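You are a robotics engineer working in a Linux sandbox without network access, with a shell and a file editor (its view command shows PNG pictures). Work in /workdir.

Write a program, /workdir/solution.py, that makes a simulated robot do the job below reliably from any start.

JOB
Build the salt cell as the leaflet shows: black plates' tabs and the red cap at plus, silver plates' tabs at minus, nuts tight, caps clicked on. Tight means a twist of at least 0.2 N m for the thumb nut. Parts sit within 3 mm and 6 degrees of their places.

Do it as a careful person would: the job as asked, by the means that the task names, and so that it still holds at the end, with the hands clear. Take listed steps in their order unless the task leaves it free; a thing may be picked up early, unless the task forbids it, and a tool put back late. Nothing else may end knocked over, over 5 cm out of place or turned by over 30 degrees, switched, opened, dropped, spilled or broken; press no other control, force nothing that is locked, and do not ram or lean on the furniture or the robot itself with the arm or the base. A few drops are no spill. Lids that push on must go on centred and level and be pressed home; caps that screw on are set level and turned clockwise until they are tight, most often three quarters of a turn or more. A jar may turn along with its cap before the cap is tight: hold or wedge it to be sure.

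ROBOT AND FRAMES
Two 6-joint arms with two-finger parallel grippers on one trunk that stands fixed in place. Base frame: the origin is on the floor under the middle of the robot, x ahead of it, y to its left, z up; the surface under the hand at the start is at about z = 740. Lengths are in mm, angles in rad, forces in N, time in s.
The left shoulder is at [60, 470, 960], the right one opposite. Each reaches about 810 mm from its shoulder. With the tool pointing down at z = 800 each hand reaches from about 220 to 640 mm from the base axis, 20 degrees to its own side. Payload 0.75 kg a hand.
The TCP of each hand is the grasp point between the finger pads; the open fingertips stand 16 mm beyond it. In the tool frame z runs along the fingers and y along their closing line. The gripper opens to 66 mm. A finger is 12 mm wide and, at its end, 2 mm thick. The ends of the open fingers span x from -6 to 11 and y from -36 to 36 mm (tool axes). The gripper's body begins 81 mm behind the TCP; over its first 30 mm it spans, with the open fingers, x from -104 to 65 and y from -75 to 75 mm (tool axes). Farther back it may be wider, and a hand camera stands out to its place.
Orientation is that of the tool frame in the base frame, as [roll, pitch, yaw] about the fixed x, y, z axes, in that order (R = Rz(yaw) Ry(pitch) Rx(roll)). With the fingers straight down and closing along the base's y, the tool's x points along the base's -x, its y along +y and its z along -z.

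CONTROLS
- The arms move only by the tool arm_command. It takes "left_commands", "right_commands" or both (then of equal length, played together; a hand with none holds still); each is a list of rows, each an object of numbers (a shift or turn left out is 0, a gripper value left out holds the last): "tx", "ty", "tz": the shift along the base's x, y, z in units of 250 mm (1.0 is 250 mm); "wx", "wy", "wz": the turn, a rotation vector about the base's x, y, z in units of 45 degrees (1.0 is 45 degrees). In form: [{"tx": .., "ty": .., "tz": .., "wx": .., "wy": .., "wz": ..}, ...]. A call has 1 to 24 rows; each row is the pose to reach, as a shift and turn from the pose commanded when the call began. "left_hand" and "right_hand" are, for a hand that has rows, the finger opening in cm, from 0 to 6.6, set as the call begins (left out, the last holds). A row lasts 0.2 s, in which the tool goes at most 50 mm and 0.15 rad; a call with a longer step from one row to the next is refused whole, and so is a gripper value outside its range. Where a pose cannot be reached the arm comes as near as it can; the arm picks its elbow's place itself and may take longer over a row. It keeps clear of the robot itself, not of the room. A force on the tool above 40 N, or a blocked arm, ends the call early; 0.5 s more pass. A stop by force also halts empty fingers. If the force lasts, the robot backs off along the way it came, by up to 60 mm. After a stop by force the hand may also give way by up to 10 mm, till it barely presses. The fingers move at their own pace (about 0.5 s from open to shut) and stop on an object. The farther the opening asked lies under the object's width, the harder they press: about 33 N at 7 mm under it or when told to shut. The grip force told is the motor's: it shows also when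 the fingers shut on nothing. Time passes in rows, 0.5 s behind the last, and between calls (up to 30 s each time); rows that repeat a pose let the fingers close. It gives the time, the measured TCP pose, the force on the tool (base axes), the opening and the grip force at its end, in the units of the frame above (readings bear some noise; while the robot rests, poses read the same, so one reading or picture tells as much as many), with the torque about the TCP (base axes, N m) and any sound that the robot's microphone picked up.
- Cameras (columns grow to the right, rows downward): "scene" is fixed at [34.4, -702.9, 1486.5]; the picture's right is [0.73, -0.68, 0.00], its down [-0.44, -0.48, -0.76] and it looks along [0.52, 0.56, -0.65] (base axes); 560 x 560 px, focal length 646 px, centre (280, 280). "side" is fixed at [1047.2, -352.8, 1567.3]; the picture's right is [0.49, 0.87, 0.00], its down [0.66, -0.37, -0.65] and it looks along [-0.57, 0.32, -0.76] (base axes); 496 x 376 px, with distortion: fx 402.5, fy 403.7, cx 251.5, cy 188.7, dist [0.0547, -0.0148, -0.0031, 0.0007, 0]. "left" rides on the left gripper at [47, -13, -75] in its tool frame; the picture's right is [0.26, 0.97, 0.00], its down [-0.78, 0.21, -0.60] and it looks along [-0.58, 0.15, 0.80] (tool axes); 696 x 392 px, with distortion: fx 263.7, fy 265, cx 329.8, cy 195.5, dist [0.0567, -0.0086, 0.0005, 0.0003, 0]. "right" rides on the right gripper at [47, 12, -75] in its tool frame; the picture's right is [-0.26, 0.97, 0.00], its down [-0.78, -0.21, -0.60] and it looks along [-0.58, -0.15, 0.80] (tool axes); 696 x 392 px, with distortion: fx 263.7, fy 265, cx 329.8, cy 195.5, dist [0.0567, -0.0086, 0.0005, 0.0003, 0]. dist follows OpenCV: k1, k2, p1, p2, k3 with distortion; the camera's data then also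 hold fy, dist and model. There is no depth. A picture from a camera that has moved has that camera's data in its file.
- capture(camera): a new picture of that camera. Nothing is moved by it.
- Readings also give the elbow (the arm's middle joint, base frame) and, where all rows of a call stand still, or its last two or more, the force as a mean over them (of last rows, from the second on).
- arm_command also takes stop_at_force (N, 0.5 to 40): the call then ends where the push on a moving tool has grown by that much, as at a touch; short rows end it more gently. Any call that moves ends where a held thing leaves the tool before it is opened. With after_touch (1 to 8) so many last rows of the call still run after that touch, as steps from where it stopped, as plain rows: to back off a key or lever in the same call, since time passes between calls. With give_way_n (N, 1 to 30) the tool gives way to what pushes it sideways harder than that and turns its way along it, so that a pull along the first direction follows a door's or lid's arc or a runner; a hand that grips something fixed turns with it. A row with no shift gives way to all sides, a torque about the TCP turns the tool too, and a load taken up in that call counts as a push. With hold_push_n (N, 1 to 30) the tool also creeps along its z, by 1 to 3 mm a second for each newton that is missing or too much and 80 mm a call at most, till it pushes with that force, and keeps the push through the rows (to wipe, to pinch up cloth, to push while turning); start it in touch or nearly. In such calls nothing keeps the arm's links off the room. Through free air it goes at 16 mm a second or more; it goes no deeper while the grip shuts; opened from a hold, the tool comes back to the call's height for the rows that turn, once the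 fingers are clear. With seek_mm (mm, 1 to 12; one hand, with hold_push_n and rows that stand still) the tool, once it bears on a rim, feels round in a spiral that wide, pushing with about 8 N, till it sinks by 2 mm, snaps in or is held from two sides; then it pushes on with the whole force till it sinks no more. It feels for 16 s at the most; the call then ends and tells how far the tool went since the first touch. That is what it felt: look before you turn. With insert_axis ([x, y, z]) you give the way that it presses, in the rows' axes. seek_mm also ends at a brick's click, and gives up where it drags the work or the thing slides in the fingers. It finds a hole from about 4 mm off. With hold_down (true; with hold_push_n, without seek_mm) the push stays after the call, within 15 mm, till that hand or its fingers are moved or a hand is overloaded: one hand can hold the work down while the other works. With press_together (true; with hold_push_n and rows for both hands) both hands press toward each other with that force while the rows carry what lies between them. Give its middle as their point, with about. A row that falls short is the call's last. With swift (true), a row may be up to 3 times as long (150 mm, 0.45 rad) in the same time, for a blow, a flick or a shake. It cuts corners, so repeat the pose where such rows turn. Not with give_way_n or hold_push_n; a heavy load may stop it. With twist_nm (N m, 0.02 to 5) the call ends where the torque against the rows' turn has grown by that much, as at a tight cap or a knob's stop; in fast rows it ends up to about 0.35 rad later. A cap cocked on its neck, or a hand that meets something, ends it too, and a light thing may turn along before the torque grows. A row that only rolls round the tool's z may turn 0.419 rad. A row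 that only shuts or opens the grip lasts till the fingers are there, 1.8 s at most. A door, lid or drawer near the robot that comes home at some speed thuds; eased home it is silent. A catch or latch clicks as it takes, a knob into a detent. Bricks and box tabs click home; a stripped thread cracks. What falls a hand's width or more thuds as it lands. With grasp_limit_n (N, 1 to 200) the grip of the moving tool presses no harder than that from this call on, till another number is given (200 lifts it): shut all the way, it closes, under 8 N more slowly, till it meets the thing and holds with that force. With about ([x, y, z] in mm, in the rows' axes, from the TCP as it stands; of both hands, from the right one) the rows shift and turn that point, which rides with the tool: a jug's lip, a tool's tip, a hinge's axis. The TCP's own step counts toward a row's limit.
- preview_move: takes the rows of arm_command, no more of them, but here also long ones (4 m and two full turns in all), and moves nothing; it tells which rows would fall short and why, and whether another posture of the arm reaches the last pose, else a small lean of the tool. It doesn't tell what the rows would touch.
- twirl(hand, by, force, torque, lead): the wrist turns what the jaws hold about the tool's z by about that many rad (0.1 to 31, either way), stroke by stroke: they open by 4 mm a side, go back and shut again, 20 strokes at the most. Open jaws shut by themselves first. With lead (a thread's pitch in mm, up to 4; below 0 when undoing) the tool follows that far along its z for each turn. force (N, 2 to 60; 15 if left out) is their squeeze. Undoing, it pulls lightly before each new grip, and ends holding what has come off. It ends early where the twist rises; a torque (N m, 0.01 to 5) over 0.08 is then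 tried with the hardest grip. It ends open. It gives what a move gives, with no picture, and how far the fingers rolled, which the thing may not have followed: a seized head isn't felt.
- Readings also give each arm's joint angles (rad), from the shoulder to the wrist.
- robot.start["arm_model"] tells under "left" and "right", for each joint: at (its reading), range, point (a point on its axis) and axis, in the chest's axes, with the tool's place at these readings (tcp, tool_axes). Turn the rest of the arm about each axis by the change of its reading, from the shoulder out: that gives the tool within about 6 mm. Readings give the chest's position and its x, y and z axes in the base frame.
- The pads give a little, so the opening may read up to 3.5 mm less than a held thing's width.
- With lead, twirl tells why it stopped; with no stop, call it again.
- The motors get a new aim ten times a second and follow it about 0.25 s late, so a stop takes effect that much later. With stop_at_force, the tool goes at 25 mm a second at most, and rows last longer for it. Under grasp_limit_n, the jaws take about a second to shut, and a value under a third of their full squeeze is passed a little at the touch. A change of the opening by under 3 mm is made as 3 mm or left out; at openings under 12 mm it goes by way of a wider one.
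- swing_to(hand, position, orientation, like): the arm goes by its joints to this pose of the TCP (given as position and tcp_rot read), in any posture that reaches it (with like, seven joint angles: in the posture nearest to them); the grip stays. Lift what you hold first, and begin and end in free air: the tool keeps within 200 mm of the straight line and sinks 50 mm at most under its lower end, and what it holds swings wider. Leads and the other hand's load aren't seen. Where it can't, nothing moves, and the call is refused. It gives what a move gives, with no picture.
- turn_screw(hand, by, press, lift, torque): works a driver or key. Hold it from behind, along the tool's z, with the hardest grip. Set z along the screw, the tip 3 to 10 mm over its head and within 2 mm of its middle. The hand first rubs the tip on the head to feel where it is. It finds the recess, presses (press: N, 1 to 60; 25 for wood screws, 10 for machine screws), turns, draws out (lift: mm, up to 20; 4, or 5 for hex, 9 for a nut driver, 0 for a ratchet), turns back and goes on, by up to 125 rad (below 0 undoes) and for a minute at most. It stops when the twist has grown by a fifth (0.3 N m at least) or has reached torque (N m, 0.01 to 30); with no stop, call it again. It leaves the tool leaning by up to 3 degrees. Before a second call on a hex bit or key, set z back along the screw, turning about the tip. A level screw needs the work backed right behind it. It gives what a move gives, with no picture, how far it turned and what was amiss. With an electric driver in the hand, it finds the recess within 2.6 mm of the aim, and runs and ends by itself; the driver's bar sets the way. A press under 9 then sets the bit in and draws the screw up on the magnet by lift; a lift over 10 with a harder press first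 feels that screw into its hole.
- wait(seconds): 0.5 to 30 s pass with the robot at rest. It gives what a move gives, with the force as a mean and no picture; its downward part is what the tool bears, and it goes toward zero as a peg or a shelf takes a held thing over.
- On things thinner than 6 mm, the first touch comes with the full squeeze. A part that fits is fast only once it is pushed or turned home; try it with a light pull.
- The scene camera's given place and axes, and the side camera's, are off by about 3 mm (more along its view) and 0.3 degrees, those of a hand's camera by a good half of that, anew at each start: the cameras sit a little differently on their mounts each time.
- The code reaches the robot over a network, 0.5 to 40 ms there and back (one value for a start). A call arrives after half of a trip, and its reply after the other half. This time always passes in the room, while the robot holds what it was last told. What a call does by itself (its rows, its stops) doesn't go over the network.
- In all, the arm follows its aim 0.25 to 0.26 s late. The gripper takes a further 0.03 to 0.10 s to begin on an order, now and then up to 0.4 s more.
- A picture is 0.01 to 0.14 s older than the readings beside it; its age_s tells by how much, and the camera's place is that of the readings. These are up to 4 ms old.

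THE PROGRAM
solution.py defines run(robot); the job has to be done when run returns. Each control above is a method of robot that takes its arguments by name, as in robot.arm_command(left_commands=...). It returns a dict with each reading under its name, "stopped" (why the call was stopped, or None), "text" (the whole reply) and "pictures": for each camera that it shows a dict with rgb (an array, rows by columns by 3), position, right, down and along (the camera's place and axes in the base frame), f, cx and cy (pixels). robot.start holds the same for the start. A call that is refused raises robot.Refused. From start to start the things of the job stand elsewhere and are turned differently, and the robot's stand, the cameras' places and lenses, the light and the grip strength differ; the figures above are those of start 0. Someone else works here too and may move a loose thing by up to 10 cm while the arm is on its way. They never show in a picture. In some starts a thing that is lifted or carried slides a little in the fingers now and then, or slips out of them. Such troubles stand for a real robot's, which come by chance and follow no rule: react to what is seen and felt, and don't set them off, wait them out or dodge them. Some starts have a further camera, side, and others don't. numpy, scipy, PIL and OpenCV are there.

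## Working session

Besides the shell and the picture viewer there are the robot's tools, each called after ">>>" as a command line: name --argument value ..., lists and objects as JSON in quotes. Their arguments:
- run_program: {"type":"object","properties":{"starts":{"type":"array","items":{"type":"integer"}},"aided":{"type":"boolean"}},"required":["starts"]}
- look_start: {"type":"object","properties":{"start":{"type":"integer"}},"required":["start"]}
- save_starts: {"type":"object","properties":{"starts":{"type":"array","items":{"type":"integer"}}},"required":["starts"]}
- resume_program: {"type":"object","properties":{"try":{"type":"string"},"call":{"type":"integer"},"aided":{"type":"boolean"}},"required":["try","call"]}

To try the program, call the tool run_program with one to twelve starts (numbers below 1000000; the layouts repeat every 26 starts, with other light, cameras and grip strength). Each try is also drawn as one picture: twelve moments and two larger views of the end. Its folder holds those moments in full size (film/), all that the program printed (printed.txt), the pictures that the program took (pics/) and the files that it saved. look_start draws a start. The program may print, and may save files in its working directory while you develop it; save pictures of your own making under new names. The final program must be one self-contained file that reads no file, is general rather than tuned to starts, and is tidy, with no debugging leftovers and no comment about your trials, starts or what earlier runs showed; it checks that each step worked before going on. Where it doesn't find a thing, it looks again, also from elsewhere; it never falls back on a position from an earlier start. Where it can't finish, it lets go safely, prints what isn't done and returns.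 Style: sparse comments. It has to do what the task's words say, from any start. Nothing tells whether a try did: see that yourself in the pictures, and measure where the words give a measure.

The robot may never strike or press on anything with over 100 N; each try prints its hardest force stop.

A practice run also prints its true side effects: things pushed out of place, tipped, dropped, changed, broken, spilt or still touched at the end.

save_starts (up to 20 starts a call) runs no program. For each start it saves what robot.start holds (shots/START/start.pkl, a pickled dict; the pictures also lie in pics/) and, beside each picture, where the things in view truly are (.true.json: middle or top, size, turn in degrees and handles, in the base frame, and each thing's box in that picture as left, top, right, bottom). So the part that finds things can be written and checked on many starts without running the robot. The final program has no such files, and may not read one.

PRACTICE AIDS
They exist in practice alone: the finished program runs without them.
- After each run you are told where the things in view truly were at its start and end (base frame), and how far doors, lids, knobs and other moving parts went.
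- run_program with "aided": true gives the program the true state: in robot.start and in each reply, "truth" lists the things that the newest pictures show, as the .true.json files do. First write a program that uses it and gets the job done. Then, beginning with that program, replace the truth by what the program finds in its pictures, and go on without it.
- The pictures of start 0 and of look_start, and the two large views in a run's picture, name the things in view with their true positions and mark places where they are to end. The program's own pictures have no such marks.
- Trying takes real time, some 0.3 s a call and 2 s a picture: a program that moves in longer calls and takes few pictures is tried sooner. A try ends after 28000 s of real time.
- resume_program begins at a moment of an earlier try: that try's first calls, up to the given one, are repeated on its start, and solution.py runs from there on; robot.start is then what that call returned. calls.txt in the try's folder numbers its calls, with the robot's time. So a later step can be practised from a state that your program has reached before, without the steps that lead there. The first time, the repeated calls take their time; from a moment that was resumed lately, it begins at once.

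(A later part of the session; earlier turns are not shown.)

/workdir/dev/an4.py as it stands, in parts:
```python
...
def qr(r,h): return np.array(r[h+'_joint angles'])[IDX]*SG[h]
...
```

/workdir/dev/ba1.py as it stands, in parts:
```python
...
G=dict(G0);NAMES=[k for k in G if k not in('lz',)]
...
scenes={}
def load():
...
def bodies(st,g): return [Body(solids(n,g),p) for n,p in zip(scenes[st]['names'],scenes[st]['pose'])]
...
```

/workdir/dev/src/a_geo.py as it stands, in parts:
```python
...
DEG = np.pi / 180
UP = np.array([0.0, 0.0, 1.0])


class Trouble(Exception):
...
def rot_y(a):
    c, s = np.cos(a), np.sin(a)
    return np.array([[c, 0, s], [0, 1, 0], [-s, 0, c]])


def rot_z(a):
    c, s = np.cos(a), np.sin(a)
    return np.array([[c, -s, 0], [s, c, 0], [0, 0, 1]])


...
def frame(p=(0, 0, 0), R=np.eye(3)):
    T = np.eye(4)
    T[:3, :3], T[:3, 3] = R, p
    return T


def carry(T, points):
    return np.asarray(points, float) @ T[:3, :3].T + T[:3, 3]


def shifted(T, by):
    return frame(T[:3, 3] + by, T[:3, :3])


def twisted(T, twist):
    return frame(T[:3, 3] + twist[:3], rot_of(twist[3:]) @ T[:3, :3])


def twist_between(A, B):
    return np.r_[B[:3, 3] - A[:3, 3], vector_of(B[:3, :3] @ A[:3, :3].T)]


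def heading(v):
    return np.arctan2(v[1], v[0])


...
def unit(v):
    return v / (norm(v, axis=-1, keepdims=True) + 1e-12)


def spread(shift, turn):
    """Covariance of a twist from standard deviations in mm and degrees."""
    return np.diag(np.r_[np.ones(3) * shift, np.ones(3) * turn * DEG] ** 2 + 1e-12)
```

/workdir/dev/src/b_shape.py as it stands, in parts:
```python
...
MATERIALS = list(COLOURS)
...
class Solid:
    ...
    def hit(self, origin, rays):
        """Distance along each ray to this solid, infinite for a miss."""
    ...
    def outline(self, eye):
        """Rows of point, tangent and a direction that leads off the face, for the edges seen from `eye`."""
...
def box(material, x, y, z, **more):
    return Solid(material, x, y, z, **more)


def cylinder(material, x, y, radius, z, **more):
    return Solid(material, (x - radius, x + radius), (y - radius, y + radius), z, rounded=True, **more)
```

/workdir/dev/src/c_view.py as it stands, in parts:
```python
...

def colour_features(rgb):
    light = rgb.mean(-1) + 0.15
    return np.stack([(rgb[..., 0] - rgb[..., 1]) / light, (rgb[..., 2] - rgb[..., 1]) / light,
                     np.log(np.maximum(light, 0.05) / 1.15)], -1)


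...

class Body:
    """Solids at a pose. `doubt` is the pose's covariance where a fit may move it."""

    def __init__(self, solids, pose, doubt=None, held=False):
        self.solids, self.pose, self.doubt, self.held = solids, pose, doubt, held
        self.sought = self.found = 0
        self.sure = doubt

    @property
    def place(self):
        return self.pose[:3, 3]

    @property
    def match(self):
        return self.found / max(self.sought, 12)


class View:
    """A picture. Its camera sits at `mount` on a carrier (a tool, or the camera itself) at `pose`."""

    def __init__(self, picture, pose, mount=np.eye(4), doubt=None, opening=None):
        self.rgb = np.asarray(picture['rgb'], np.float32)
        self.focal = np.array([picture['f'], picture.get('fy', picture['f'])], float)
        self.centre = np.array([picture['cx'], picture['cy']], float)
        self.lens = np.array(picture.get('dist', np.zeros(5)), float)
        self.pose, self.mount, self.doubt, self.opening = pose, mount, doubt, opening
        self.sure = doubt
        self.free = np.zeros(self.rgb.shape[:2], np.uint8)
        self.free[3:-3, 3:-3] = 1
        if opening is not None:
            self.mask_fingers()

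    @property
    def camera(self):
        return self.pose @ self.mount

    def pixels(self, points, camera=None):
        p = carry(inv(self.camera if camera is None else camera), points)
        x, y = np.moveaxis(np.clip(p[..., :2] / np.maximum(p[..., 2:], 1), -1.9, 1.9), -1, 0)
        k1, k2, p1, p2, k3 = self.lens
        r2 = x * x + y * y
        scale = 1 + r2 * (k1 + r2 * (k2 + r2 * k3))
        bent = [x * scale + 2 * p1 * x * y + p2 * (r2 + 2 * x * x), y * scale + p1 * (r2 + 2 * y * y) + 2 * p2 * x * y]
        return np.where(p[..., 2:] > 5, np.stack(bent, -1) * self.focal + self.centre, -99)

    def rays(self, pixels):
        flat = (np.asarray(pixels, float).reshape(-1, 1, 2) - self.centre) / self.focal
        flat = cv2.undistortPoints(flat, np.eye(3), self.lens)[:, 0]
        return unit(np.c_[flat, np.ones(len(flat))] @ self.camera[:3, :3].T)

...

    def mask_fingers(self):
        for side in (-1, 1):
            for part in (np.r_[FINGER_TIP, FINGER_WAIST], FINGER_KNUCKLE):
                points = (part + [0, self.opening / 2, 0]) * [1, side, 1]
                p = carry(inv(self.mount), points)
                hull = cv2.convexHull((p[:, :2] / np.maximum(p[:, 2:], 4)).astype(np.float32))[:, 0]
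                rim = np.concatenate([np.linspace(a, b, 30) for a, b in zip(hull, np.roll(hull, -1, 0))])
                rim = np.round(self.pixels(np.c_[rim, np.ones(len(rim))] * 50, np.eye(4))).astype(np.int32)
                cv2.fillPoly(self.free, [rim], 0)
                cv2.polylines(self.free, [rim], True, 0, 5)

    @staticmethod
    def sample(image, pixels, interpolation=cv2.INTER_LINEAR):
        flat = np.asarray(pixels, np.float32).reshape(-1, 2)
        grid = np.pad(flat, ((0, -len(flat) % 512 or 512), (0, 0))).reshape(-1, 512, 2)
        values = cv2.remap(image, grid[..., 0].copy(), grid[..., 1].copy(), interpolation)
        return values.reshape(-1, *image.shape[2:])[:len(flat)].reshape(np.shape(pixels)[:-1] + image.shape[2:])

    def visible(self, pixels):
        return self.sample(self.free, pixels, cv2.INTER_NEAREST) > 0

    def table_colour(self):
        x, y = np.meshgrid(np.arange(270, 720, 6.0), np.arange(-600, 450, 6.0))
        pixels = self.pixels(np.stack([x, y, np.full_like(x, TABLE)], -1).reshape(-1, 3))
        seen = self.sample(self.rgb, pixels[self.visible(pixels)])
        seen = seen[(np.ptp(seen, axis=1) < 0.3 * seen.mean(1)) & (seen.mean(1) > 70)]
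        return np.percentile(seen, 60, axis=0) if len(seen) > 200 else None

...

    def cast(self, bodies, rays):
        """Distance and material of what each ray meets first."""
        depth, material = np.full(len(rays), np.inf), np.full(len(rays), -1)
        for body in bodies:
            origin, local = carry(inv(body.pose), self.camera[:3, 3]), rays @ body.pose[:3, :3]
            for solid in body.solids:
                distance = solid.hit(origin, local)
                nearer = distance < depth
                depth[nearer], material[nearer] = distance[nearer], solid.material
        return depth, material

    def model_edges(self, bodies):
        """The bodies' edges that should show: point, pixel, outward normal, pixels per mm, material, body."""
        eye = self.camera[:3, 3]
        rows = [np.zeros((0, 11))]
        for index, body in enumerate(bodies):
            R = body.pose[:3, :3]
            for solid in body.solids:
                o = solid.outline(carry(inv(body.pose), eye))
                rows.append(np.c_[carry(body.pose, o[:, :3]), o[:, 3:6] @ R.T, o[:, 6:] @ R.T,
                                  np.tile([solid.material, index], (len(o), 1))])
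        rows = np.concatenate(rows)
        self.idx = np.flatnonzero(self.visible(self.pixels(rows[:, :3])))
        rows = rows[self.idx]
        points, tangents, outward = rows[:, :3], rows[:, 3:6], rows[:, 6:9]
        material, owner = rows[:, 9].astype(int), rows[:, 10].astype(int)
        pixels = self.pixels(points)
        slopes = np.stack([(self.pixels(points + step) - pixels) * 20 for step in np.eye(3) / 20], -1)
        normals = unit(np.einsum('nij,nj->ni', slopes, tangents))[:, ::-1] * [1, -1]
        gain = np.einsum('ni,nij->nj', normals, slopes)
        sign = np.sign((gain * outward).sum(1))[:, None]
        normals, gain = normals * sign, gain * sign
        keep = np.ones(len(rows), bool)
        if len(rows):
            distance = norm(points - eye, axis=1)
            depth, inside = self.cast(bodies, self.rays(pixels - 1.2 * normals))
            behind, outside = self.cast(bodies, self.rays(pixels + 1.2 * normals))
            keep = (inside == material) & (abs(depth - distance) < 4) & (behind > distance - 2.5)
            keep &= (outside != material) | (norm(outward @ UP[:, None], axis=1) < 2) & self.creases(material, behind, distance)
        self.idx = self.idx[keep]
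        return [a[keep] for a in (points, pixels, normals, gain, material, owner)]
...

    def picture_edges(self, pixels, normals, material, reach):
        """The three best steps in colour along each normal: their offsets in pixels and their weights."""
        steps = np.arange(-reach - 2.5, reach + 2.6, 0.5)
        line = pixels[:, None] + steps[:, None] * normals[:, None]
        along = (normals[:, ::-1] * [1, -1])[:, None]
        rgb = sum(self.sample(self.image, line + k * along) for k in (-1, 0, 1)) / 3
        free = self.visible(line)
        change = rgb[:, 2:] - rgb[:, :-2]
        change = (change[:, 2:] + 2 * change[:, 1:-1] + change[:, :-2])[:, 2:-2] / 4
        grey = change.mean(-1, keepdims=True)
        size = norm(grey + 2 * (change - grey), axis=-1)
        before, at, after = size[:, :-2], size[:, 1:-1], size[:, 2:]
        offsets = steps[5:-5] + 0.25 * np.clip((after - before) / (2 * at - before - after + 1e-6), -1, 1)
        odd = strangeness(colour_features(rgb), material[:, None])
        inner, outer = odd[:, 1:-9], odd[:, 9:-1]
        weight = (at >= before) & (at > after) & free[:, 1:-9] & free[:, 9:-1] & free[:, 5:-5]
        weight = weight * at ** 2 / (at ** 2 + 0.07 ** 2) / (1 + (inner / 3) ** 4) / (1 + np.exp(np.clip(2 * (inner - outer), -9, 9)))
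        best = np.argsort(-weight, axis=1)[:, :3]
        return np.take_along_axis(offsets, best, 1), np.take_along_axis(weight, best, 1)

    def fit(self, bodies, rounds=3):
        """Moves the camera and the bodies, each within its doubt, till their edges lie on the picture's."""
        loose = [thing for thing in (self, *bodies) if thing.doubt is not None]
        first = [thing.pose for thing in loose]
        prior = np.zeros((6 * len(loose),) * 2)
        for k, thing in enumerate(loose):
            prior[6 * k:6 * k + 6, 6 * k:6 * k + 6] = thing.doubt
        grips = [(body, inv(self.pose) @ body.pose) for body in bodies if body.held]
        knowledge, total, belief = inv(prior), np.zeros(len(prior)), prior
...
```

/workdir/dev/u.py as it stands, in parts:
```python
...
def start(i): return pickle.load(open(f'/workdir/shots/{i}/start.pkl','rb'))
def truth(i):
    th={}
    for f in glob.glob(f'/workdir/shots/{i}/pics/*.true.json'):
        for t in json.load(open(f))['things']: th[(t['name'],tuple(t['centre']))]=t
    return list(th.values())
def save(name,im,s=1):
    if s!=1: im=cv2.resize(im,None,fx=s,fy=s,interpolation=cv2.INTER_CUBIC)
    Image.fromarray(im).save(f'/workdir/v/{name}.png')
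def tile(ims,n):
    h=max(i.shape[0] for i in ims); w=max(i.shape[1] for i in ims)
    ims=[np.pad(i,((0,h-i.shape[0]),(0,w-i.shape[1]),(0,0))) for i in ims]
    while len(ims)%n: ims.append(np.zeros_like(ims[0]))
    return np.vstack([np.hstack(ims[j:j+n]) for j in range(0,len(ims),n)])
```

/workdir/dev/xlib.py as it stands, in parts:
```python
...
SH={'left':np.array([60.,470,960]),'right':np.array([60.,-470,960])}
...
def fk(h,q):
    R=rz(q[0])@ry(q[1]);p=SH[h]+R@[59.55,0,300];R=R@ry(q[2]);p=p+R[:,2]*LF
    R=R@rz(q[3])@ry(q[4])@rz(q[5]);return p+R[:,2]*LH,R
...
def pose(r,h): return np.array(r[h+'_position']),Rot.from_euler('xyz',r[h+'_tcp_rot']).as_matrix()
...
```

```bash
cd /workdir/dev; cat > t4.py <<'E'
from u import *
from xlib import *
from an4 import qr
for i in range(0,26,3):
    s=start(i);o=[]
    for h in SH:
        p,R=pose(s,h);p2,R2=fk(h,qr(s,h));o+=[p-p2]
    print(i,s['chest position'],np.array(s['chest axes']).ravel(),*o,s['arm_model']['right']['joints'][0] if i==0 and 'joints' in s['arm_model']['right'] else '',list(s['pictures']))
print(start(0)['arm_model']['right'])
for i in range(26):
    T=truth(i);d=lambda t:min(np.hypot(*(np.array(t['centre'][:2])-SH[h][:2])) for h in SH)
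    print(i,len(T),'ring',sorted([int(d(t)) for t in T if 'ring' in t['name']])[-3:],[t['centre'][:2] for t in T if 'ring' in t['name'] and d(t)>660],'an',[int(d(t)) for t in T if 'anode' in t['name']],'cat',[int(d(t)) for t in T if 'cathode' in t['name'] or 'bar' in t['name']])
E
python t4.py; cat an7.py
```

```text
0 [0.1, -0.1, 960.0] [1. 0. 0. 0. 1. 0. 0. 0. 1.] [ 0.4  0.6 -0.3] [0.1 0.2 0.3]  ['scene', 'right', 'left', 'side']
3 [0.1, 0.0, 960.1] [ 1. -0.  0.  0.  1.  0.  0.  0.  1.] [ 0.2 -0.1  0.1] [-0.1  0.1 -0.1]  ['scene', 'right', 'left', 'side']
6 [0.0, -0.1, 960.1] [ 1. -0.  0.  0.  1.  0.  0.  0.  1.] [ 0.1 -0.3 -0.1] [-0.1  0.3  0.7]  ['scene', 'right', 'left', 'side']
9 [0.0, 0.1, 960.1] [ 1. -0.  0.  0.  1.  0.  0.  0.  1.] [ 0.1 -0.1  0.1] [-0.3 -0.2 -0.4]  ['scene', 'right', 'left', 'side']
12 [0.1, 0.1, 960.0] [1. 0. 0. 0. 1. 0. 0. 0. 1.] [ 0.1  0.2 -0.3] [0.2 0.1 0.2]  ['scene', 'right', 'left', 'side']
15 [0.1, 0.1, 959.8] [1. 0. 0. 0. 1. 0. 0. 0. 1.] [0.4 0.2 0.2] [0.2 0.1 0.3]  ['scene', 'right', 'left', 'side']
18 [-0.2, -0.1, 960.0] [1. 0. 0. 0. 1. 0. 0. 0. 1.] [-0.1  0.3 -0.3] [0.4 0.7 0.6]  ['scene', 'right', 'left', 'side']
21 [0.0, -0.0, 959.8] [ 1. -0.  0.  0.  1.  0.  0.  0.  1.] [-0.4 -0.2 -0.1] [ 0.2 -0.2 -0.2]  ['scene', 'right', 'left', 'side']
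24 [-0.1, 0.1, 960.0] [ 1. -0.  0.  0.  1.  0.  0.  0.  1.] [-0.2 -0.7 -0. ] [ 0.1 -0.2 -0.2]  ['scene', 'right', 'left', 'side']
{'at': [1.04737, 0.20769, 0.0, 1.26833, -0.00052, 1.67674, 1.04475], 'range': [[-3.05433, 3.05433], [-1.81514, 1.22173], [0.0, 0.0], [0.03491, 3.10669], [-3.05433, 3.05433], [-1.8326, 2.19911], [-3.05433, 3.05433]], 'point': [[60.0, -470.0, -48.1], [60.0, -470.0, 0.0], [60.0, -470.0, 0.0], [120.1, -365.9, 281.3], [219.6, -193.5, 300.2], [269.3, -107.3, 309.7], [268.8, -108.3, 204.9]], 'axis': [[0.0, 0.0, 1.0], [-0.8661, 0.4999, 0.0], [0.0, 0.0, 0.0], [-0.8661, 0.4999, 0.0], [0.4976, 0.8622, 0.0947], [-0.8661, 0.4999, -0.0005], [-0.0052, -0.0098, -0.9999]], 'slides': [False, False, False, False, False, False, False], 'tcp': [268.4, -109.3, 109.9], 'tool_axes': [[-1.0, -0.0017, 0.0044], [-0.0018, 1.0, -0.0098], [-0.0044, -0.0098, -0.9999]]}
0 16 ring [503, 517, 720] [[652.0, -59.0]] an [628, 633, 650] cat [561, 550, 540]
1 16 ring [528, 532, 589] [] an [559, 614, 675] cat [623, 595, 567]
2 16 ring [441, 547, 676] [[694.0, 234.0]] an [532, 550, 579] cat [526, 512, 500]
3 16 ring [652, 671, 690] [[618.0, 96.0], [651.0, -112.0]] an [469, 510, 559] cat [547, 541, 535]
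4 16 ring [523, 615, 712] [[698.0, -153.0]] an [594, 621, 658] cat [515, 483, 452]
5 16 ring [489, 544, 633] [] an [479, 487, 506] cat [587, 563, 539]
6 16 ring [484, 501, 637] [] an [643, 634, 636] cat [525, 507, 489]
7 16 ring [521, 553, 557] [] an [583, 627, 679] cat [645, 652, 657]
8 16 ring [431, 535, 565] [] an [624, 636, 656] cat [545, 525, 506]
9 16 ring [474, 528, 692] [[641.0, 94.0]] an [553, 543, 546] cat [558, 534, 511]
10 16 ring [544, 574, 616] [] an [526, 565, 612] cat [546, 557, 567]
11 16 ring [523, 555, 657] [] an [551, 586, 629] cat [502, 477, 454]
12 16 ring [487, 497, 590] [] an [580, 623, 671] cat [499, 481, 464]
13 16 ring [600, 649, 680] [[641.0, 115.0]] an [551, 574, 607] cat [475, 443, 415]
14 16 ring [482, 515, 717] [[664.0, -83.0]] an [553, 572, 601] cat [584, 573, 561]
15 16 ring [587, 628, 682] [[727.0, 325.0]] an [589, 602, 625] cat [502, 481, 462]
16 16 ring [500, 541, 613] [] an [551, 590, 636] cat [558, 534, 511]
17 16 ring [470, 497, 619] [] an [575, 617, 667] cat [582, 549, 518]
18 16 ring [510, 550, 606] [] an [599, 603, 618] cat [594, 571, 548]
19 16 ring [539, 541, 585] [] an [648, 646, 654] cat [635, 608, 579]
20 16 ring [457, 565, 686] [[712.0, 256.0]] an [549, 600, 656] cat [544, 540, 535]
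21 16 ring [674, 679, 679] [[654.0, -141.0], [686.0, -207.0], [734.0, -497.0]] an [581, 613, 654] cat [549, 533, 518]
22 16 ring [557, 681, 703] [[635.0, -65.0], [685.0, -198.0]] an [554, 618, 684] cat [488, 507, 528]
23 16 ring [587, 645, 710] [[748.0, 291.0]] an [472, 508, 554] cat [659, 606, 551]
24 16 ring [501, 542, 577] [] an [619, 623, 636] cat [595, 573, 549]
25 16 ring [581, 645, 713] [[696.0, 147.0]] an [534, 555, 585] cat [567, 535, 504]
from u import *
from xlib import pose
from scipy.optimize import least_squares
from scipy import ndimage as ni
D_=[]
for si,st in enumerate((7,19,0)):
  L=pickle.load(open(f'/workdir/runs/006_start{st}/log.pkl','rb'))
  for l in L:
    if l['tag']!='finger': continue
    h=l['h'];p=l['pic'];w=l['r'][h+'_gripper_width'];t,R=pose(l['r'],h)
    if w<10: continue
    Rc=R.T@CR(p);c=R.T@(p['position']-t)
    g=cv2.GaussianBlur(p['rgb'].astype(np.float32).mean(2),(0,0),.6);G=cv2.resize(g,None,fx=4,fy=4,interpolation=cv2.INTER_LINEAR)
    bg=np.percentile(g[80:200,230:420],75);fg=np.percentile(g[80:300,130:520],15)
    m=(G<(bg+fg)/2).astype(np.uint8)
    cs=cv2.findContours(m,cv2.RETR_LIST,cv2.CHAIN_APPROX_NONE)[0];C=np.vstack([k[:,0] for k in cs if len(k)>1500])[::6]/4-.375
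    n=cv2.undistortPoints(C.reshape(-1,1,2),K(p),D(p))[:,0]*264
    D_.append((si*2+(h=='right'),w,Rc,c,n))
def hull(x,s,w,Rc,c):
    a0,a1,t0,b0,b1,t1,a2,b2,i0,i1=x[:10]
    V=np.array([[a0,i0,16],[a1,i0,16],[a2,t0,16],[a0,t0,16],[b0,i1,-30],[b1,i1,-30],[b2,t1,-30],[b0,t1,-30]],float);V[:,1]=s*(V[:,1]+w/2)
    Y=(V-c)@Rc;U=Y[:,:2]/Y[:,2:]*264
    return U[cv2.convexHull(U.astype(np.float32),returnPoints=False)[:,0]],U[:4].mean(0)
def sd(H,n):
    e=np.roll(H,-1,0)-H;nn=np.c_[e[:,1],-e[:,0]]/np.linalg.norm(e,axis=1)[:,None]
    return ((n[:,None]-H[None])*nn[None]).sum(2).max(1)
x=np.r_[-3,9,2,-10,18,25,9,18,0,0,np.zeros(18)]
for it,lim in enumerate((10,5,2.5,1.5)):
    sel=[]
    for k,w,Rc,c,n in D_:
        for s in(-1,1):
            H,tip=hull(x,s,w,Rc,c+x[10+3*k:13+3*k]);d=sd(H,n);ok=(abs(d)<lim)&(np.linalg.norm(n-tip,axis=1)<(100 if w>30 else 50))
            sel.append((k,s,w,Rc,c,n[ok]))
    def res(x): return np.concatenate([sd(hull(x,s,w,Rc,c+x[10+3*k:13+3*k])[0],n) for k,s,w,Rc,c,n in sel]+[x[10:]*.5,x[10:].reshape(-1,3).mean(0)*5,[(x[6]-x[1])*.3,(x[7]-x[4])*.1]])
    r=least_squares(res,x,loss='soft_l1',f_scale=.5);x=r.x
    print(x[:10],np.std(r.fun),len(r.fun))
print(x[10:].reshape(-1,3));print(np.array([[d[3] for d in D_ if d[0]==k][0] for k in range(6)]))
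```

```bash
cd /workdir/dev; mkdir -p old; cp -r src old/src1; cat > ba2.py <<'E'
import ba1
from ba1 import *
# refit with a pixel bias that grows with the edge's contrast
G1,sc,V=pickle.load(open('ba1.pkl','rb'))
views=load();G.update(G1)
for st in sc: scenes[st]['pose']=sc[st]['pose']
for v,d in zip(views,V): v.pose,v.good=d['pose'],d['good'] and d['match']>.9
rows=[]
for v in views[::2]:
    if not v.good: continue
    B=bodies(v.st,G);pts,px,nr,gain,mat,own=v.model_edges(B)
    o,w=v.picture_edges(px,nr,mat,3);sh=w*np.exp(-.5*o**2);k=sh.argmax(1);r=o[np.arange(len(o)),k];ok=sh.max(1)>.3
    a=v.sample(v.image,px-2*nr).mean(1);b=v.sample(v.image,px+2*nr).mean(1)
    loc=np.array([carry(inv(B[i].pose),p) for i,p in zip(own,pts)])
    rows.append(np.c_[np.full(len(r),v.st*2+(v.h=='right')),mat,norm(gain,axis=1),r,a,b,loc,own][ok])
np.save('res.npy',np.vstack(rows))
E
OMP_NUM_THREADS=1 python ba2.py; python - <<'E'
import numpy as np
np.set_printoptions(precision=2,suppress=True,linewidth=170)
R=np.load('/workdir/dev/res.npy');cam,mat,g,r,a,b=R.T[:6];L=R[:,6:9];own=R[:,9]
rad=np.hypot(L[:,0],L[:,1]);hole=np.hypot(L[:,0],abs(L[:,1])-40)<4.5
sets={'ring out':(mat==2)&(own>0)&(rad>5),'ring hole':(mat==2)&(own>0)&(rad<5),'label':(mat==2)&(own==0),'rod':(mat==3)&(L[:,2]<84),'black hole':(mat==5)&hole,'silver hole':(mat==6)&hole,'black out':(mat==5)&~hole,'silver out':(mat==6)&~hole,'bar hole':(mat==7)&hole,'nut out':(mat==8)&(rad>5),'nut hole':(mat==8)&(rad<5),'post':mat==4}
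for n,m in sets.items():
    A=np.c_[g,np.ones(len(g))][m];c=np.linalg.lstsq(A,r[m],rcond=None)[0]
    print(n,m.sum(),'mm,px',c,'gain',np.percentile(g[m],[5,50,95]),'contrast',(a-b)[m].mean().round(2),'by cam',np.array([r[m&(cam==k)].mean() for k in np.unique(cam) if (m&(cam==k)).sum()>20]))
E
```

```text
ring out 13420 mm,px [ 0.13 -0.13] gain [0.76 1.08 1.58] contrast 0.5 by cam [ 0.01  0.06  0.    0.07 -0.05 -0.03]
ring hole 5551 mm,px [-0.15  0.24] gain [0.76 1.06 1.55] contrast 0.92 by cam [ 0.06  0.27  0.06  0.18 -0.2  -0.08]
label 3038 mm,px [-0.    0.07] gain [0.92 1.37 2.16] contrast 0.48 by cam [ 0.01  0.15  0.1   0.08 -0.19]
rod 3452 mm,px [-0.05  0.08] gain [0.61 1.15 1.82] contrast 0.3 by cam [-0.08  0.12 -0.06  0.12 -0.39 -0.03]
black hole 4056 mm,px [-0.46  0.52] gain [0.97 1.17 1.7 ] contrast 0.27 by cam [-0.13  0.29  0.02  0.23 -0.28]
silver hole 2239 mm,px [-0.45  0.76] gain [0.84 1.2  1.65] contrast 0.89 by cam [-0.02  0.3   0.33 -0.07]
black out 15704 mm,px [ 0.04 -0.09] gain [0.71 1.17 1.7 ] contrast -0.19 by cam [ 0.05 -0.29  0.06 -0.29 -0.05 -0.1 ]
silver out 9500 mm,px [-0.04  0.07] gain [0.68 1.15 1.72] contrast 0.46 by cam [-0.2   0.11 -0.11  0.04 -0.06]
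bar hole 205 mm,px [-0.47  0.63] gain [0.93 1.2  1.78] contrast 0.71 by cam [ 0.21 -0.14]
nut out 4628 mm,px [-0.  0.] gain [0.72 1.07 1.56] contrast 0.23 by cam [ 0.02  0.04 -0.05 -0.01 -0.07 -0.04]
nut hole 1340 mm,px [-0.45  0.58] gain [0.77 1.08 1.53] contrast 0.7 by cam [ 0.07  0.14  0.2   0.15 -0.24 -0.11]
post 2366 mm,px [ 0.12 -0.2 ] gain [0.71 1.36 2.24] contrast -0.12 by cam [-0.02 -0.    0.02 -0.12  0.18  0.28]
```

```bash
cd /workdir/dev; python - <<'E'
s=open('src/b_shape.py').read()
s=s.replace('''    @staticmethod
    def _circle(origin, rays, centre, radius):''','''    def distance(self, points):
        """How far each point lies outside this solid; below zero inside it."""
        beyond = abs(points - self.middle) - (self.hi - self.middle)
        if self.rounded:
            beyond = np.stack([norm((points - self.middle)[..., :2], axis=-1) - self.radius, beyond[..., 2]], -1)
        return norm(np.maximum(beyond, 0), axis=-1) + np.minimum(beyond.max(-1), 0)

    @staticmethod
    def _circle(origin, rays, centre, radius):''')
s=s.rstrip('\n')+'''


def plate(material, side):
    return [box(material, (-24.9, 24.9), (-65, 64.9), (0, 2), holes=[(0, -40, 3.6), (0, 40, 3.6)], edges='top foot'),
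            box(material, sorted((side * 11.2, side * 24.9)), (60, 86.8), (0, 2), edges='top foot')]


# Each frame stands on the thing's underside. The cell's y leads from between the rods to its head, its x to plus.
SIDES = (-1, 1)
ROD_Y, ROD_TOP, BOSS_TOP = 40, 90, 26
POST_X, POST_Y, POST_TOP, HEAD_TOP = 21, 121, 71, 58
SHAPES = {
    'cell': [box('wood', (-59.9, 59.9), (-94.5, 159.8), (0, 8), edges='top foot'),
             box('wood', (-11, 11), (-116.4, 181.7), (0, 8), edges='top foot'),
             box('teal', (-23.9, 23.9), (-70, 95), (8, 19.2), edges='top foot'),
             box('teal', (-38.9, 38.9), (91.4, 133.2), (8, HEAD_TOP), edges='top'),
             box('wood', (-20, 20), (-79, -71), (8, 18), edges=''),
             *[box('wood', sorted((s * 25, s * 33)), (-67, -37), (8, 18), edges='') for s in SIDES],
             *[box('wood', sorted((s * 40, s * 48)), (96, 128), (8, 18), edges='') for s in SIDES],
             *[box('white', sorted((s * 12.8, s * 29.2)), (93.6, 110), (HEAD_TOP, HEAD_TOP + 0.1), edges='top')
               for s in SIDES],
             *[cylinder('brass', s * POST_X, POST_Y, 2.9, (HEAD_TOP, POST_TOP)) for s in SIDES],
             *[cylinder('teal', 0, s * ROD_Y, 9, (19.2, BOSS_TOP), edges='') for s in SIDES],
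             *[cylinder('rod', 0, s * ROD_Y, 3.05, (BOSS_TOP, ROD_TOP)) for s in SIDES]],
    'black plate': plate('black', 1),
    'silver plate': plate('silver', -1),
    'bar': [box('blue', (-14, 14), (-60, 60), (0, 8), holes=[(0, -40, 3.4), (0, 40, 3.4)], edges='top foot')],
    'ring': [cylinder('white', 0, 0, 9.1, (0, 8), holes=[(0, 0, 3.1)], edges='top')],
    'nut': [cylinder('yellow', 0, 0, 13, (0, 15), holes=[(0, 0, 3)], edges='top')],
    'red cap': [cylinder('red', 0, 0, 7, (0, 18))],
    'black cap': [cylinder('jet', 0, 0, 7, (0, 18))],
}
'''
open('src/b_shape.py','w').write(s)

s=open('src/c_view.py').read()
a=s.index('class Body:');b=s.index('    def pixels(self')
s=s[:a]+'''class View:
    """A picture taken from the pose `camera`. A hand's view also has the camera's mount and the opening."""

    def __init__(self, picture, camera, mount=None, opening=None):
        self.rgb = np.asarray(picture['rgb'], np.float32)
        self.focal = np.array([picture['f'], picture.get('fy', picture['f'])], float)
        self.centre = np.array([picture['cx'], picture['cy']], float)
        self.lens = np.array(picture.get('dist', np.zeros(5)), float)
        self.camera = camera
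        self.image = None
        self.free = np.zeros(self.rgb.shape[:2], np.uint8)
        self.free[3:-3, 3:-3] = 1
        if mount is not None:
            self.mask_fingers(mount, opening)

'''+s[b:]
s=s.replace("def mask_fingers(self):","def mask_fingers(self, mount, opening):").replace("self.opening / 2","opening / 2").replace("inv(self.mount)","inv(mount)").replace("for side in (-1, 1):\n            for part","for side in SIDES:\n            for part")
a=s.index('    def cast(self');b=s.index('    def picture_edges(')
s=s[:a]+'''    def cast(self, bodies, rays):
        """Distance and material of what each ray meets first. A body is a pair of solids and their pose."""
        depth, material = np.full(len(rays), np.inf), np.full(len(rays), -1)
        for solids, pose in bodies:
            origin, local = carry(inv(pose), self.camera[:3, 3]), rays @ pose[:3, :3]
            for solid in solids:
                distance = solid.hit(origin, local)
                nearer = distance < depth
                depth[nearer], material[nearer] = distance[nearer], solid.material
        return depth, material

    def model_edges(self, bodies):
        """The bodies' edges that should show: point, pixel, outward normal, pixels per mm, material, body."""
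        eye = self.camera[:3, 3]
        rows = [np.zeros((0, 11))]
        for index, (solids, pose) in enumerate(bodies):
            R = pose[:3, :3]
            for solid in solids:
                o = solid.outline(carry(inv(pose), eye))
                rows.append(np.c_[carry(pose, o[:, :3]), o[:, 3:6] @ R.T, o[:, 6:] @ R.T,
                                  np.tile([solid.material, index], (len(o), 1))])
        rows = np.concatenate(rows)
        rows = rows[self.visible(self.pixels(rows[:, :3]))]
        points, tangents, outward = rows[:, :3], rows[:, 3:6], rows[:, 6:9]
        material, owner = rows[:, 9].astype(int), rows[:, 10].astype(int)
        pixels = self.pixels(points)
        slopes = np.stack([(self.pixels(points + step) - pixels) * 20 for step in np.eye(3) / 20], -1)
        normals = unit(np.einsum('nij,nj->ni', slopes, tangents))[:, ::-1] * [1, -1]
        gain = np.einsum('ni,nij->nj', normals, slopes)
        sign = np.sign((gain * outward).sum(1))[:, None]
        normals, gain = normals * sign, gain * sign
        keep = np.ones(len(rows), bool)
        if len(rows):
            distance = norm(points - eye, axis=1)
            depth, inside = self.cast(bodies, self.rays(pixels - 1.2 * normals))
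            behind, outside = self.cast(bodies, self.rays(pixels + 1.2 * normals))
            keep = (inside == material) & (abs(depth - distance) < 4) & (behind > distance - 2.5)
            keep &= (outside != material) | np.isin(material, RIMMED) & (behind < distance + 6)
        return [a[keep] for a in (points, pixels, normals, gain, material, owner)]

'''+s[b:]
a=s.index('    def fit(self')
s=s[:a]+'''    def fit(self, bodies, basis, rounds=3):
        """Lays the bodies' edges on the picture's.

        basis[0] turns standard normal unknowns into the camera's twist, basis[1:] into the bodies'.
        Gives the unknowns, their covariance, and for each body its edges sought and found.
        """
        first = [self.camera] + [pose for _, pose in bodies]
        ones = np.eye(basis.shape[2])
        total, belief, information = np.zeros(len(ones)), ones, 0 * ones
        sought = found = np.zeros(len(bodies))
        for number in range(rounds):
            poses = [twisted(pose, twist) for pose, twist in zip(first, basis @ total)]
            self.camera = poses[0]
            points, pixels, normals, gain, material, owner = self.model_edges(
                [(solids, pose) for (solids, _), pose in zip(bodies, poses[1:])])
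            if len(points) < 6:
                break
            J = -np.c_[gain, np.cross(points - poses[0][:3, 3], gain)] @ basis[0]
            for index in np.unique(owner):
                own = owner == index
                J[own] += np.c_[gain[own], np.cross(points[own] - poses[index + 1][:3, 3], gain[own])] @ basis[index + 1]
            scatter = np.sqrt(((J @ belief) * J).sum(1))
            reach = np.clip(2.5 * scatter + 2, 3, 30)
            offsets, weights = self.picture_edges(pixels, normals, material, reach)
            step, information, agreed = agree(J, offsets, weights, total, belief, reach)
            total = total + step
            belief = inv(ones + information / (30 if number == 0 else 1))
            sought, found = np.bincount(owner, minlength=len(bodies)), np.bincount(owner, agreed, len(bodies))
        self.camera = first[0]
        return total, inv(ones + information), sought, found


def agree(J, offsets, weights, total, belief, reach):
    """The step that most edge candidates agree on, the information they give, and each edge's support."""
    def support(steps, width):
        miss = offsets - (steps @ J.T)[..., None]
        return weights * np.exp(-0.5 * (miss / width) ** 2)

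    def cost(steps, width):
        return ((total + steps) ** 2).sum(-1) / 2 - np.log(support(steps, width).max(-1) + 0.15).sum(-1) / 3

    starts = np.zeros((1, len(total)))
    if np.percentile(reach, 90) > 6:
        draws = np.random.default_rng(0).standard_normal((300, len(total))) @ np.linalg.cholesky(belief).T
        starts = np.r_[starts, draws[np.argsort(cost(draws, np.maximum(reach / 6, 1)[:, None]))[:4]]]
    results = []
    for step in starts:
        for width in np.geomspace(np.maximum(reach / 4, 1.0), 0.6, 9):
            share = support(step, width[:, None])
            share = share / (share.sum(1, keepdims=True) + 0.08)
            trust = (share * weights).sum(1) / (1.5 * width) ** 2
            target = (share * offsets).sum(1) / (share.sum(1) + 1e-9)
            information = J.T @ (J * trust[:, None])
            step = np.linalg.solve(np.eye(len(total)) + information, J.T @ (trust * target) - total)
        results.append((cost(step, 0.8), step, information))
    _, step, information = min(results, key=lambda r: r[0])
    return step, information, np.minimum(support(step, 1.0).max(1) * 2.5, 1)
'''
s=s.replace("steps = np.arange(-reach - 2.5, reach + 2.6, 0.5)","steps = np.arange(-int(reach.max()) - 2.5, int(reach.max()) + 2.6, 0.5)")
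s=s.replace("weight = (at >= before) & (at > after) & free[:, 1:-9] & free[:, 9:-1] & free[:, 5:-5]","weight = (at >= before) & (at > after) & (abs(offsets) < reach[:, None]) & free[:, 1:-9] & free[:, 9:-1]")
s=s.replace("\n\ndef colour_features","RIMMED = [MATERIALS.index('white'), MATERIALS.index('yellow')]  # these show a rim even against their own flank\n\n\ndef colour_features").replace("]])\nRIMMED","]])\nRIMMED")
open('src/c_view.py','w').write(s)
E
cat > src/d_world.py <<'E'


# ---------------------------------------------------------------- what is known of the world

class Thing:
    """A part or a camera. `seat` is its pose on the hand that carries it, else in the base frame."""

    def __init__(self, kind, seat, carrier=None):
        self.kind, self.seat, self.carrier = kind, seat, carrier
        self.solids = SHAPES.get(kind, [])
        self.slots = None
        self.sought, self.match = 0, 0.0

    @property
    def pose(self):
        return self.seat if self.carrier is None else self.carrier.pose @ self.seat

    @property
    def place(self):
        return self.pose[:3, 3]

    def slopes(self, size):
        """Its twist per unit of each of the world's unknowns."""
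        if self.carrier is None:
            H, R = np.zeros((6, size)), np.eye(3)
        else:
            H, R = self.carrier.slopes(size), self.carrier.pose[:3, :3]
            H[:3] += np.cross(H[3:].T, R @ self.seat[:3, 3]).T
        H[:, self.slots] = np.kron(np.eye(2), R)
        return H

    def correct(self, change):
        self.seat = twisted(self.seat, change)


class World:
    """One Kalman filter over the arms' errors, the cameras' mounts and the parts' poses."""

    def __init__(self):
        self.members, self.things = [], []
        self.doubt = np.zeros((0, 0))

    def enrol(self, member, doubt):
        member.slots = slice(len(self.doubt), len(self.doubt) + len(doubt))
        self.doubt = np.pad(self.doubt, (0, len(doubt)))
        self.members.append(member)
        self.reset(member.slots, doubt)
        return member

    def add(self, kind, pose, doubt):
        self.things.append(self.enrol(Thing(kind, pose), doubt))
        return self.things[-1]

    def reset(self, slots, doubt, kept=0.0):
        self.doubt[slots] *= kept
        self.doubt[:, slots] *= kept
        self.doubt[slots, slots] += doubt

    def put(self, thing, pose, doubt, carrier=None):
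        thing.seat, thing.carrier = pose if carrier is None else inv(carrier.pose) @ pose, carrier
        self.reset(thing.slots, doubt)

    def observe(self, camera, view, least=0.55):
        """Fits the things in view, and learns from it if enough of their edges are found."""
        for thing in self.things:
            thing.sought, thing.match = 0, 0.0
            self.reset(thing.slots, spread([0.03, 0.03, 0], [0, 0, 0.02]), 1.0)
        seen = [thing for thing in self.things if view.shows(thing.solids, thing.pose)]
        root = np.linalg.cholesky(self.doubt + 1e-12 * np.eye(len(self.doubt)))
        while seen:
            basis = np.array([member.slopes(len(root)) for member in (camera, *seen)]) @ root
            _, size, axes = np.linalg.svd((basis * TWIST_SCALE[:, None]).reshape(-1, len(root)), full_matrices=False)
            axes = axes[size > 0.05].T
            unknowns, left, sought, found = view.fit([(thing.solids, thing.pose) for thing in seen], basis @ axes)
            for thing, count, share in zip(seen, sought, found / np.maximum(sought, 12)):
                thing.sought, thing.match = count, share
            if found.sum() < max(least * sought.sum(), 15):
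                break
            gain = root @ axes
            self.doubt -= gain @ (np.eye(len(left)) - left) @ gain.T
            for member in self.members:
                member.correct((gain @ unknowns)[member.slots])
            view.camera = camera.pose
            return True
        return False
E
python - <<'E'
s=open('/workdir/dev/src/a_geo.py').read()
s=s.replace("UP = np.array([0.0, 0.0, 1.0])\n","UP = np.array([0.0, 0.0, 1.0])\nTWIST_SCALE = np.array([1, 1, 1, 100, 100, 100])  # weighs a turn by what it does 100 mm away\n")
open('/workdir/dev/src/a_geo.py','w').write(s)
s=open('/workdir/dev/src/c_view.py').read()
s=s.replace('''    def table_colour(self):''','''    def shows(self, solids, pose):
        spots = np.concatenate([np.linspace(solid.lo, solid.hi, 5) for solid in solids])
        return self.visible(self.pixels(carry(pose, spots))).any()

    def table_colour(self):''')
open('/workdir/dev/src/c_view.py','w').write(s)
E
cat > src/e_arm.py <<'E'


# ---------------------------------------------------------------- arms

ELBOW = np.array([59.55, 0, 300])
UPPER, FORE, HAND = norm(ELBOW), 300.0, 199.8
CRANK = np.arctan2(ELBOW[0], ELBOW[2])
JOINT_READINGS = [0, 1, 3, 4, 5, 6]
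JOINT_SIGNS = {'left': np.array([-1, 1, 1, -1, 1, -1]), 'right': np.ones(6)}
JOINT_LOW = np.array([-3.0, -1.7, 0.5, -2.9, 0.2, -2.98])
JOINT_HIGH = np.array([3.0, 1.17, 3.0, 2.9, 2.12, 2.98])


def forward(q):
    """The tool's pose from the shoulder, and its twist per unit of each joint."""
    R0 = rot_z(q[0])
    R1 = R0 @ rot_y(q[1])
    R2 = R1 @ rot_y(q[2])
    R3 = R2 @ rot_z(q[3])
    R5 = R3 @ rot_y(q[4]) @ rot_z(q[5])
    elbow = R1 @ ELBOW
    wrist = elbow + R2[:, 2] * FORE
    tcp = wrist + R5[:, 2] * HAND
    axes = np.array([UP, R0[:, 1], R0[:, 1], R2[:, 2], R3[:, 1], R5[:, 2]])
    levers = tcp - np.array([0 * UP, 0 * UP, elbow, wrist, wrist, wrist])
    return frame(tcp, R5), np.c_[np.cross(axes, levers), axes].T


def inverse(pose):
    """Joint angles for a pose from the shoulder; out of reach, the arm is stretched toward it."""
    wrist = pose[:3, 3] - pose[:3, 2] * HAND
    bend = np.arccos(np.clip((wrist @ wrist - UPPER ** 2 - FORE ** 2) / (2 * UPPER * FORE), -1, 1))
    lean = np.arctan2(norm(wrist[:2]), wrist[2]) - np.arctan2(FORE * np.sin(bend), UPPER + FORE * np.cos(bend))
    M = (rot_z(heading(wrist)) @ rot_y(lean + bend)).T @ pose[:3, :3]
    return np.array([heading(wrist), lean - CRANK, bend + CRANK, np.arctan2(M[1, 2], M[0, 2]),
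                     np.arccos(np.clip(M[2, 2], -1, 1)), np.arctan2(M[2, 1], -M[2, 0])])


def loads(q):
    """A measure of the torque that the arm's weight puts on each joint."""
    elbow, wrist = UPPER * np.sin(q[1] + CRANK), FORE * np.sin(q[1] + q[2])
    across = np.cos(q[1] + q[2]) * np.cos(q[3]) * np.sin(q[4]) + np.sin(q[1] + q[2]) * np.cos(q[4])
    roll = -np.sin(q[1] + q[2]) * np.sin(q[3]) * np.sin(q[4])
    pitch = np.sin(q[1] + q[2]) * np.cos(q[3]) * np.cos(q[4]) + np.cos(q[1] + q[2]) * np.sin(q[4])
    return np.array([0, 3 * elbow + 2 * wrist + 100 * across, 2 * wrist + 100 * across, 100 * roll, 100 * pitch, 0]) / 300


def pointing(azimuth, tilt, roll=0.0):
    """Tool axes: fingers down, leaning by `tilt` toward `azimuth`. At a roll of pi the camera is on top."""
    return rot_z(azimuth) @ rot_y(np.pi - tilt) @ rot_z(roll)


def between(A, B, count):
    twist = twist_between(A, B)
    return [twisted(A, twist * (k + 1) / count) for k in range(count)]


def pose_of_camera(picture):
    axes = np.array([picture['right'], picture['down'], picture['along']]).T
    return frame(picture['position'], Rotation.from_matrix(axes).as_matrix())


class Arm:
    """One arm, steered in joint space: its aim leads each joint by that joint's sag and friction."""

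    SAG = np.array([0, -6.4, -2.7, -23, -20, 0]) * 1e-3
    FRICTION = np.array([2.7, 7, 6.5, 4.7, 4.7, 4.2]) * 1e-3
    FRICTION_PER_LOAD = np.array([0, 3.8, 0, 0, 0, 0]) * 1e-3
    # Errors of the readings: joint offsets, give under load, the shoulder's twist, and a passing twist of the tool.
    OFFSETS, GIVE, STAND, PASSING = slice(0, 6), slice(6, 12), slice(12, 18), slice(18, 24)
    ERROR_SIZES = np.r_[np.array([10, 10, 10, 40, 45, 50, 0, 1.5, 3, 6, 6, 0]) * 1e-3,
                        8, 6, 3, 0.005, 0.005, 0.002, 0.3, 0.3, 0.3, 0.0012, 0.0012, 0.0012]

    def __init__(self, robot, world, side):
        self.robot, self.world, self.side = robot, world, side
        start = robot.start
        self.shoulder = np.add(start['chest position'], start['arm_model'][side]['point'][1])
        self.errors = np.zeros(24)
        self.slots = None
        world.enrol(self, np.diag(self.ERROR_SIZES ** 2))
        self.reply, self.q = start, self.joints(start)
        self.way, self.lead = np.zeros(6), np.zeros((3, 6))
        self.aim = self.aim_for(self.q, self.way)
        self.pose = self.tool(self.q)
        mount = inv(shifted(forward(self.q)[0], self.shoulder)) @ pose_of_camera(start['pictures'][side])
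        self.camera = world.enrol(Thing(side, mount, self), spread(1.7, 0.2))
        self.white = None

    def joints(self, reply):
        return np.array(reply[self.side + '_joint angles'])[JOINT_READINGS] * JOINT_SIGNS[self.side]

    @property
    def opening(self):
        return self.reply[self.side + '_gripper_width']

    def tool(self, q):
        """Where the tool truly is at these joint readings."""
        e = self.errors
        T = forward(q + e[self.OFFSETS] + e[self.GIVE] * loads(q))[0]
        return twisted(twisted(frame(self.shoulder), e[self.STAND]) @ T, e[self.PASSING])

    def solve(self, pose):
        """The joint readings at which the tool truly has this pose."""
        e = self.errors
        q = inverse(inv(twisted(frame(self.shoulder), e[self.STAND])) @ twisted(pose, -e[self.PASSING]))
        q = q - e[self.OFFSETS]
        return q - e[self.GIVE] * loads(q - e[self.GIVE] * loads(q))

    def reaches(self, q):
        return bool(np.all((JOINT_LOW < q) & (q < JOINT_HIGH)))

    def slopes(self, size):
        T, J = forward(self.q + self.errors[self.OFFSETS])
        stand = np.eye(6)
        stand[:3, 3:] = np.cross(np.eye(3), T[:3, 3]).T
        H = np.zeros((6, size))
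        H[:, self.slots] = np.c_[J, J * loads(self.q), stand, np.eye(6)]
        return H

    def correct(self, change):
        self.errors += change
        self.pose = self.tool(self.q)

    def aim_for(self, q, way):
        load = loads(q)
        lead = self.lead[way.astype(int), np.arange(6)]
        return q + self.SAG * load + way * (self.FRICTION + self.FRICTION_PER_LOAD * abs(load)) + lead

    def send(self, aims, opening=None, **options):
        """Plays joint aims as rows, and tells why it was stopped, if it was."""
        poses = [forward(self.aim)[0]]
        for before, aim in zip([self.aim] + aims, aims):
            count = int((abs(forward(aim)[1] @ (aim - before)).reshape(2, 3) ** 2).sum(1) @ [1 / 36 ** 2, 1 / 0.11 ** 2] ** 0.5 if False else 1)
            poses.append(forward(aim)[0])
        return poses
E
echo
```

```text
(no output)
```

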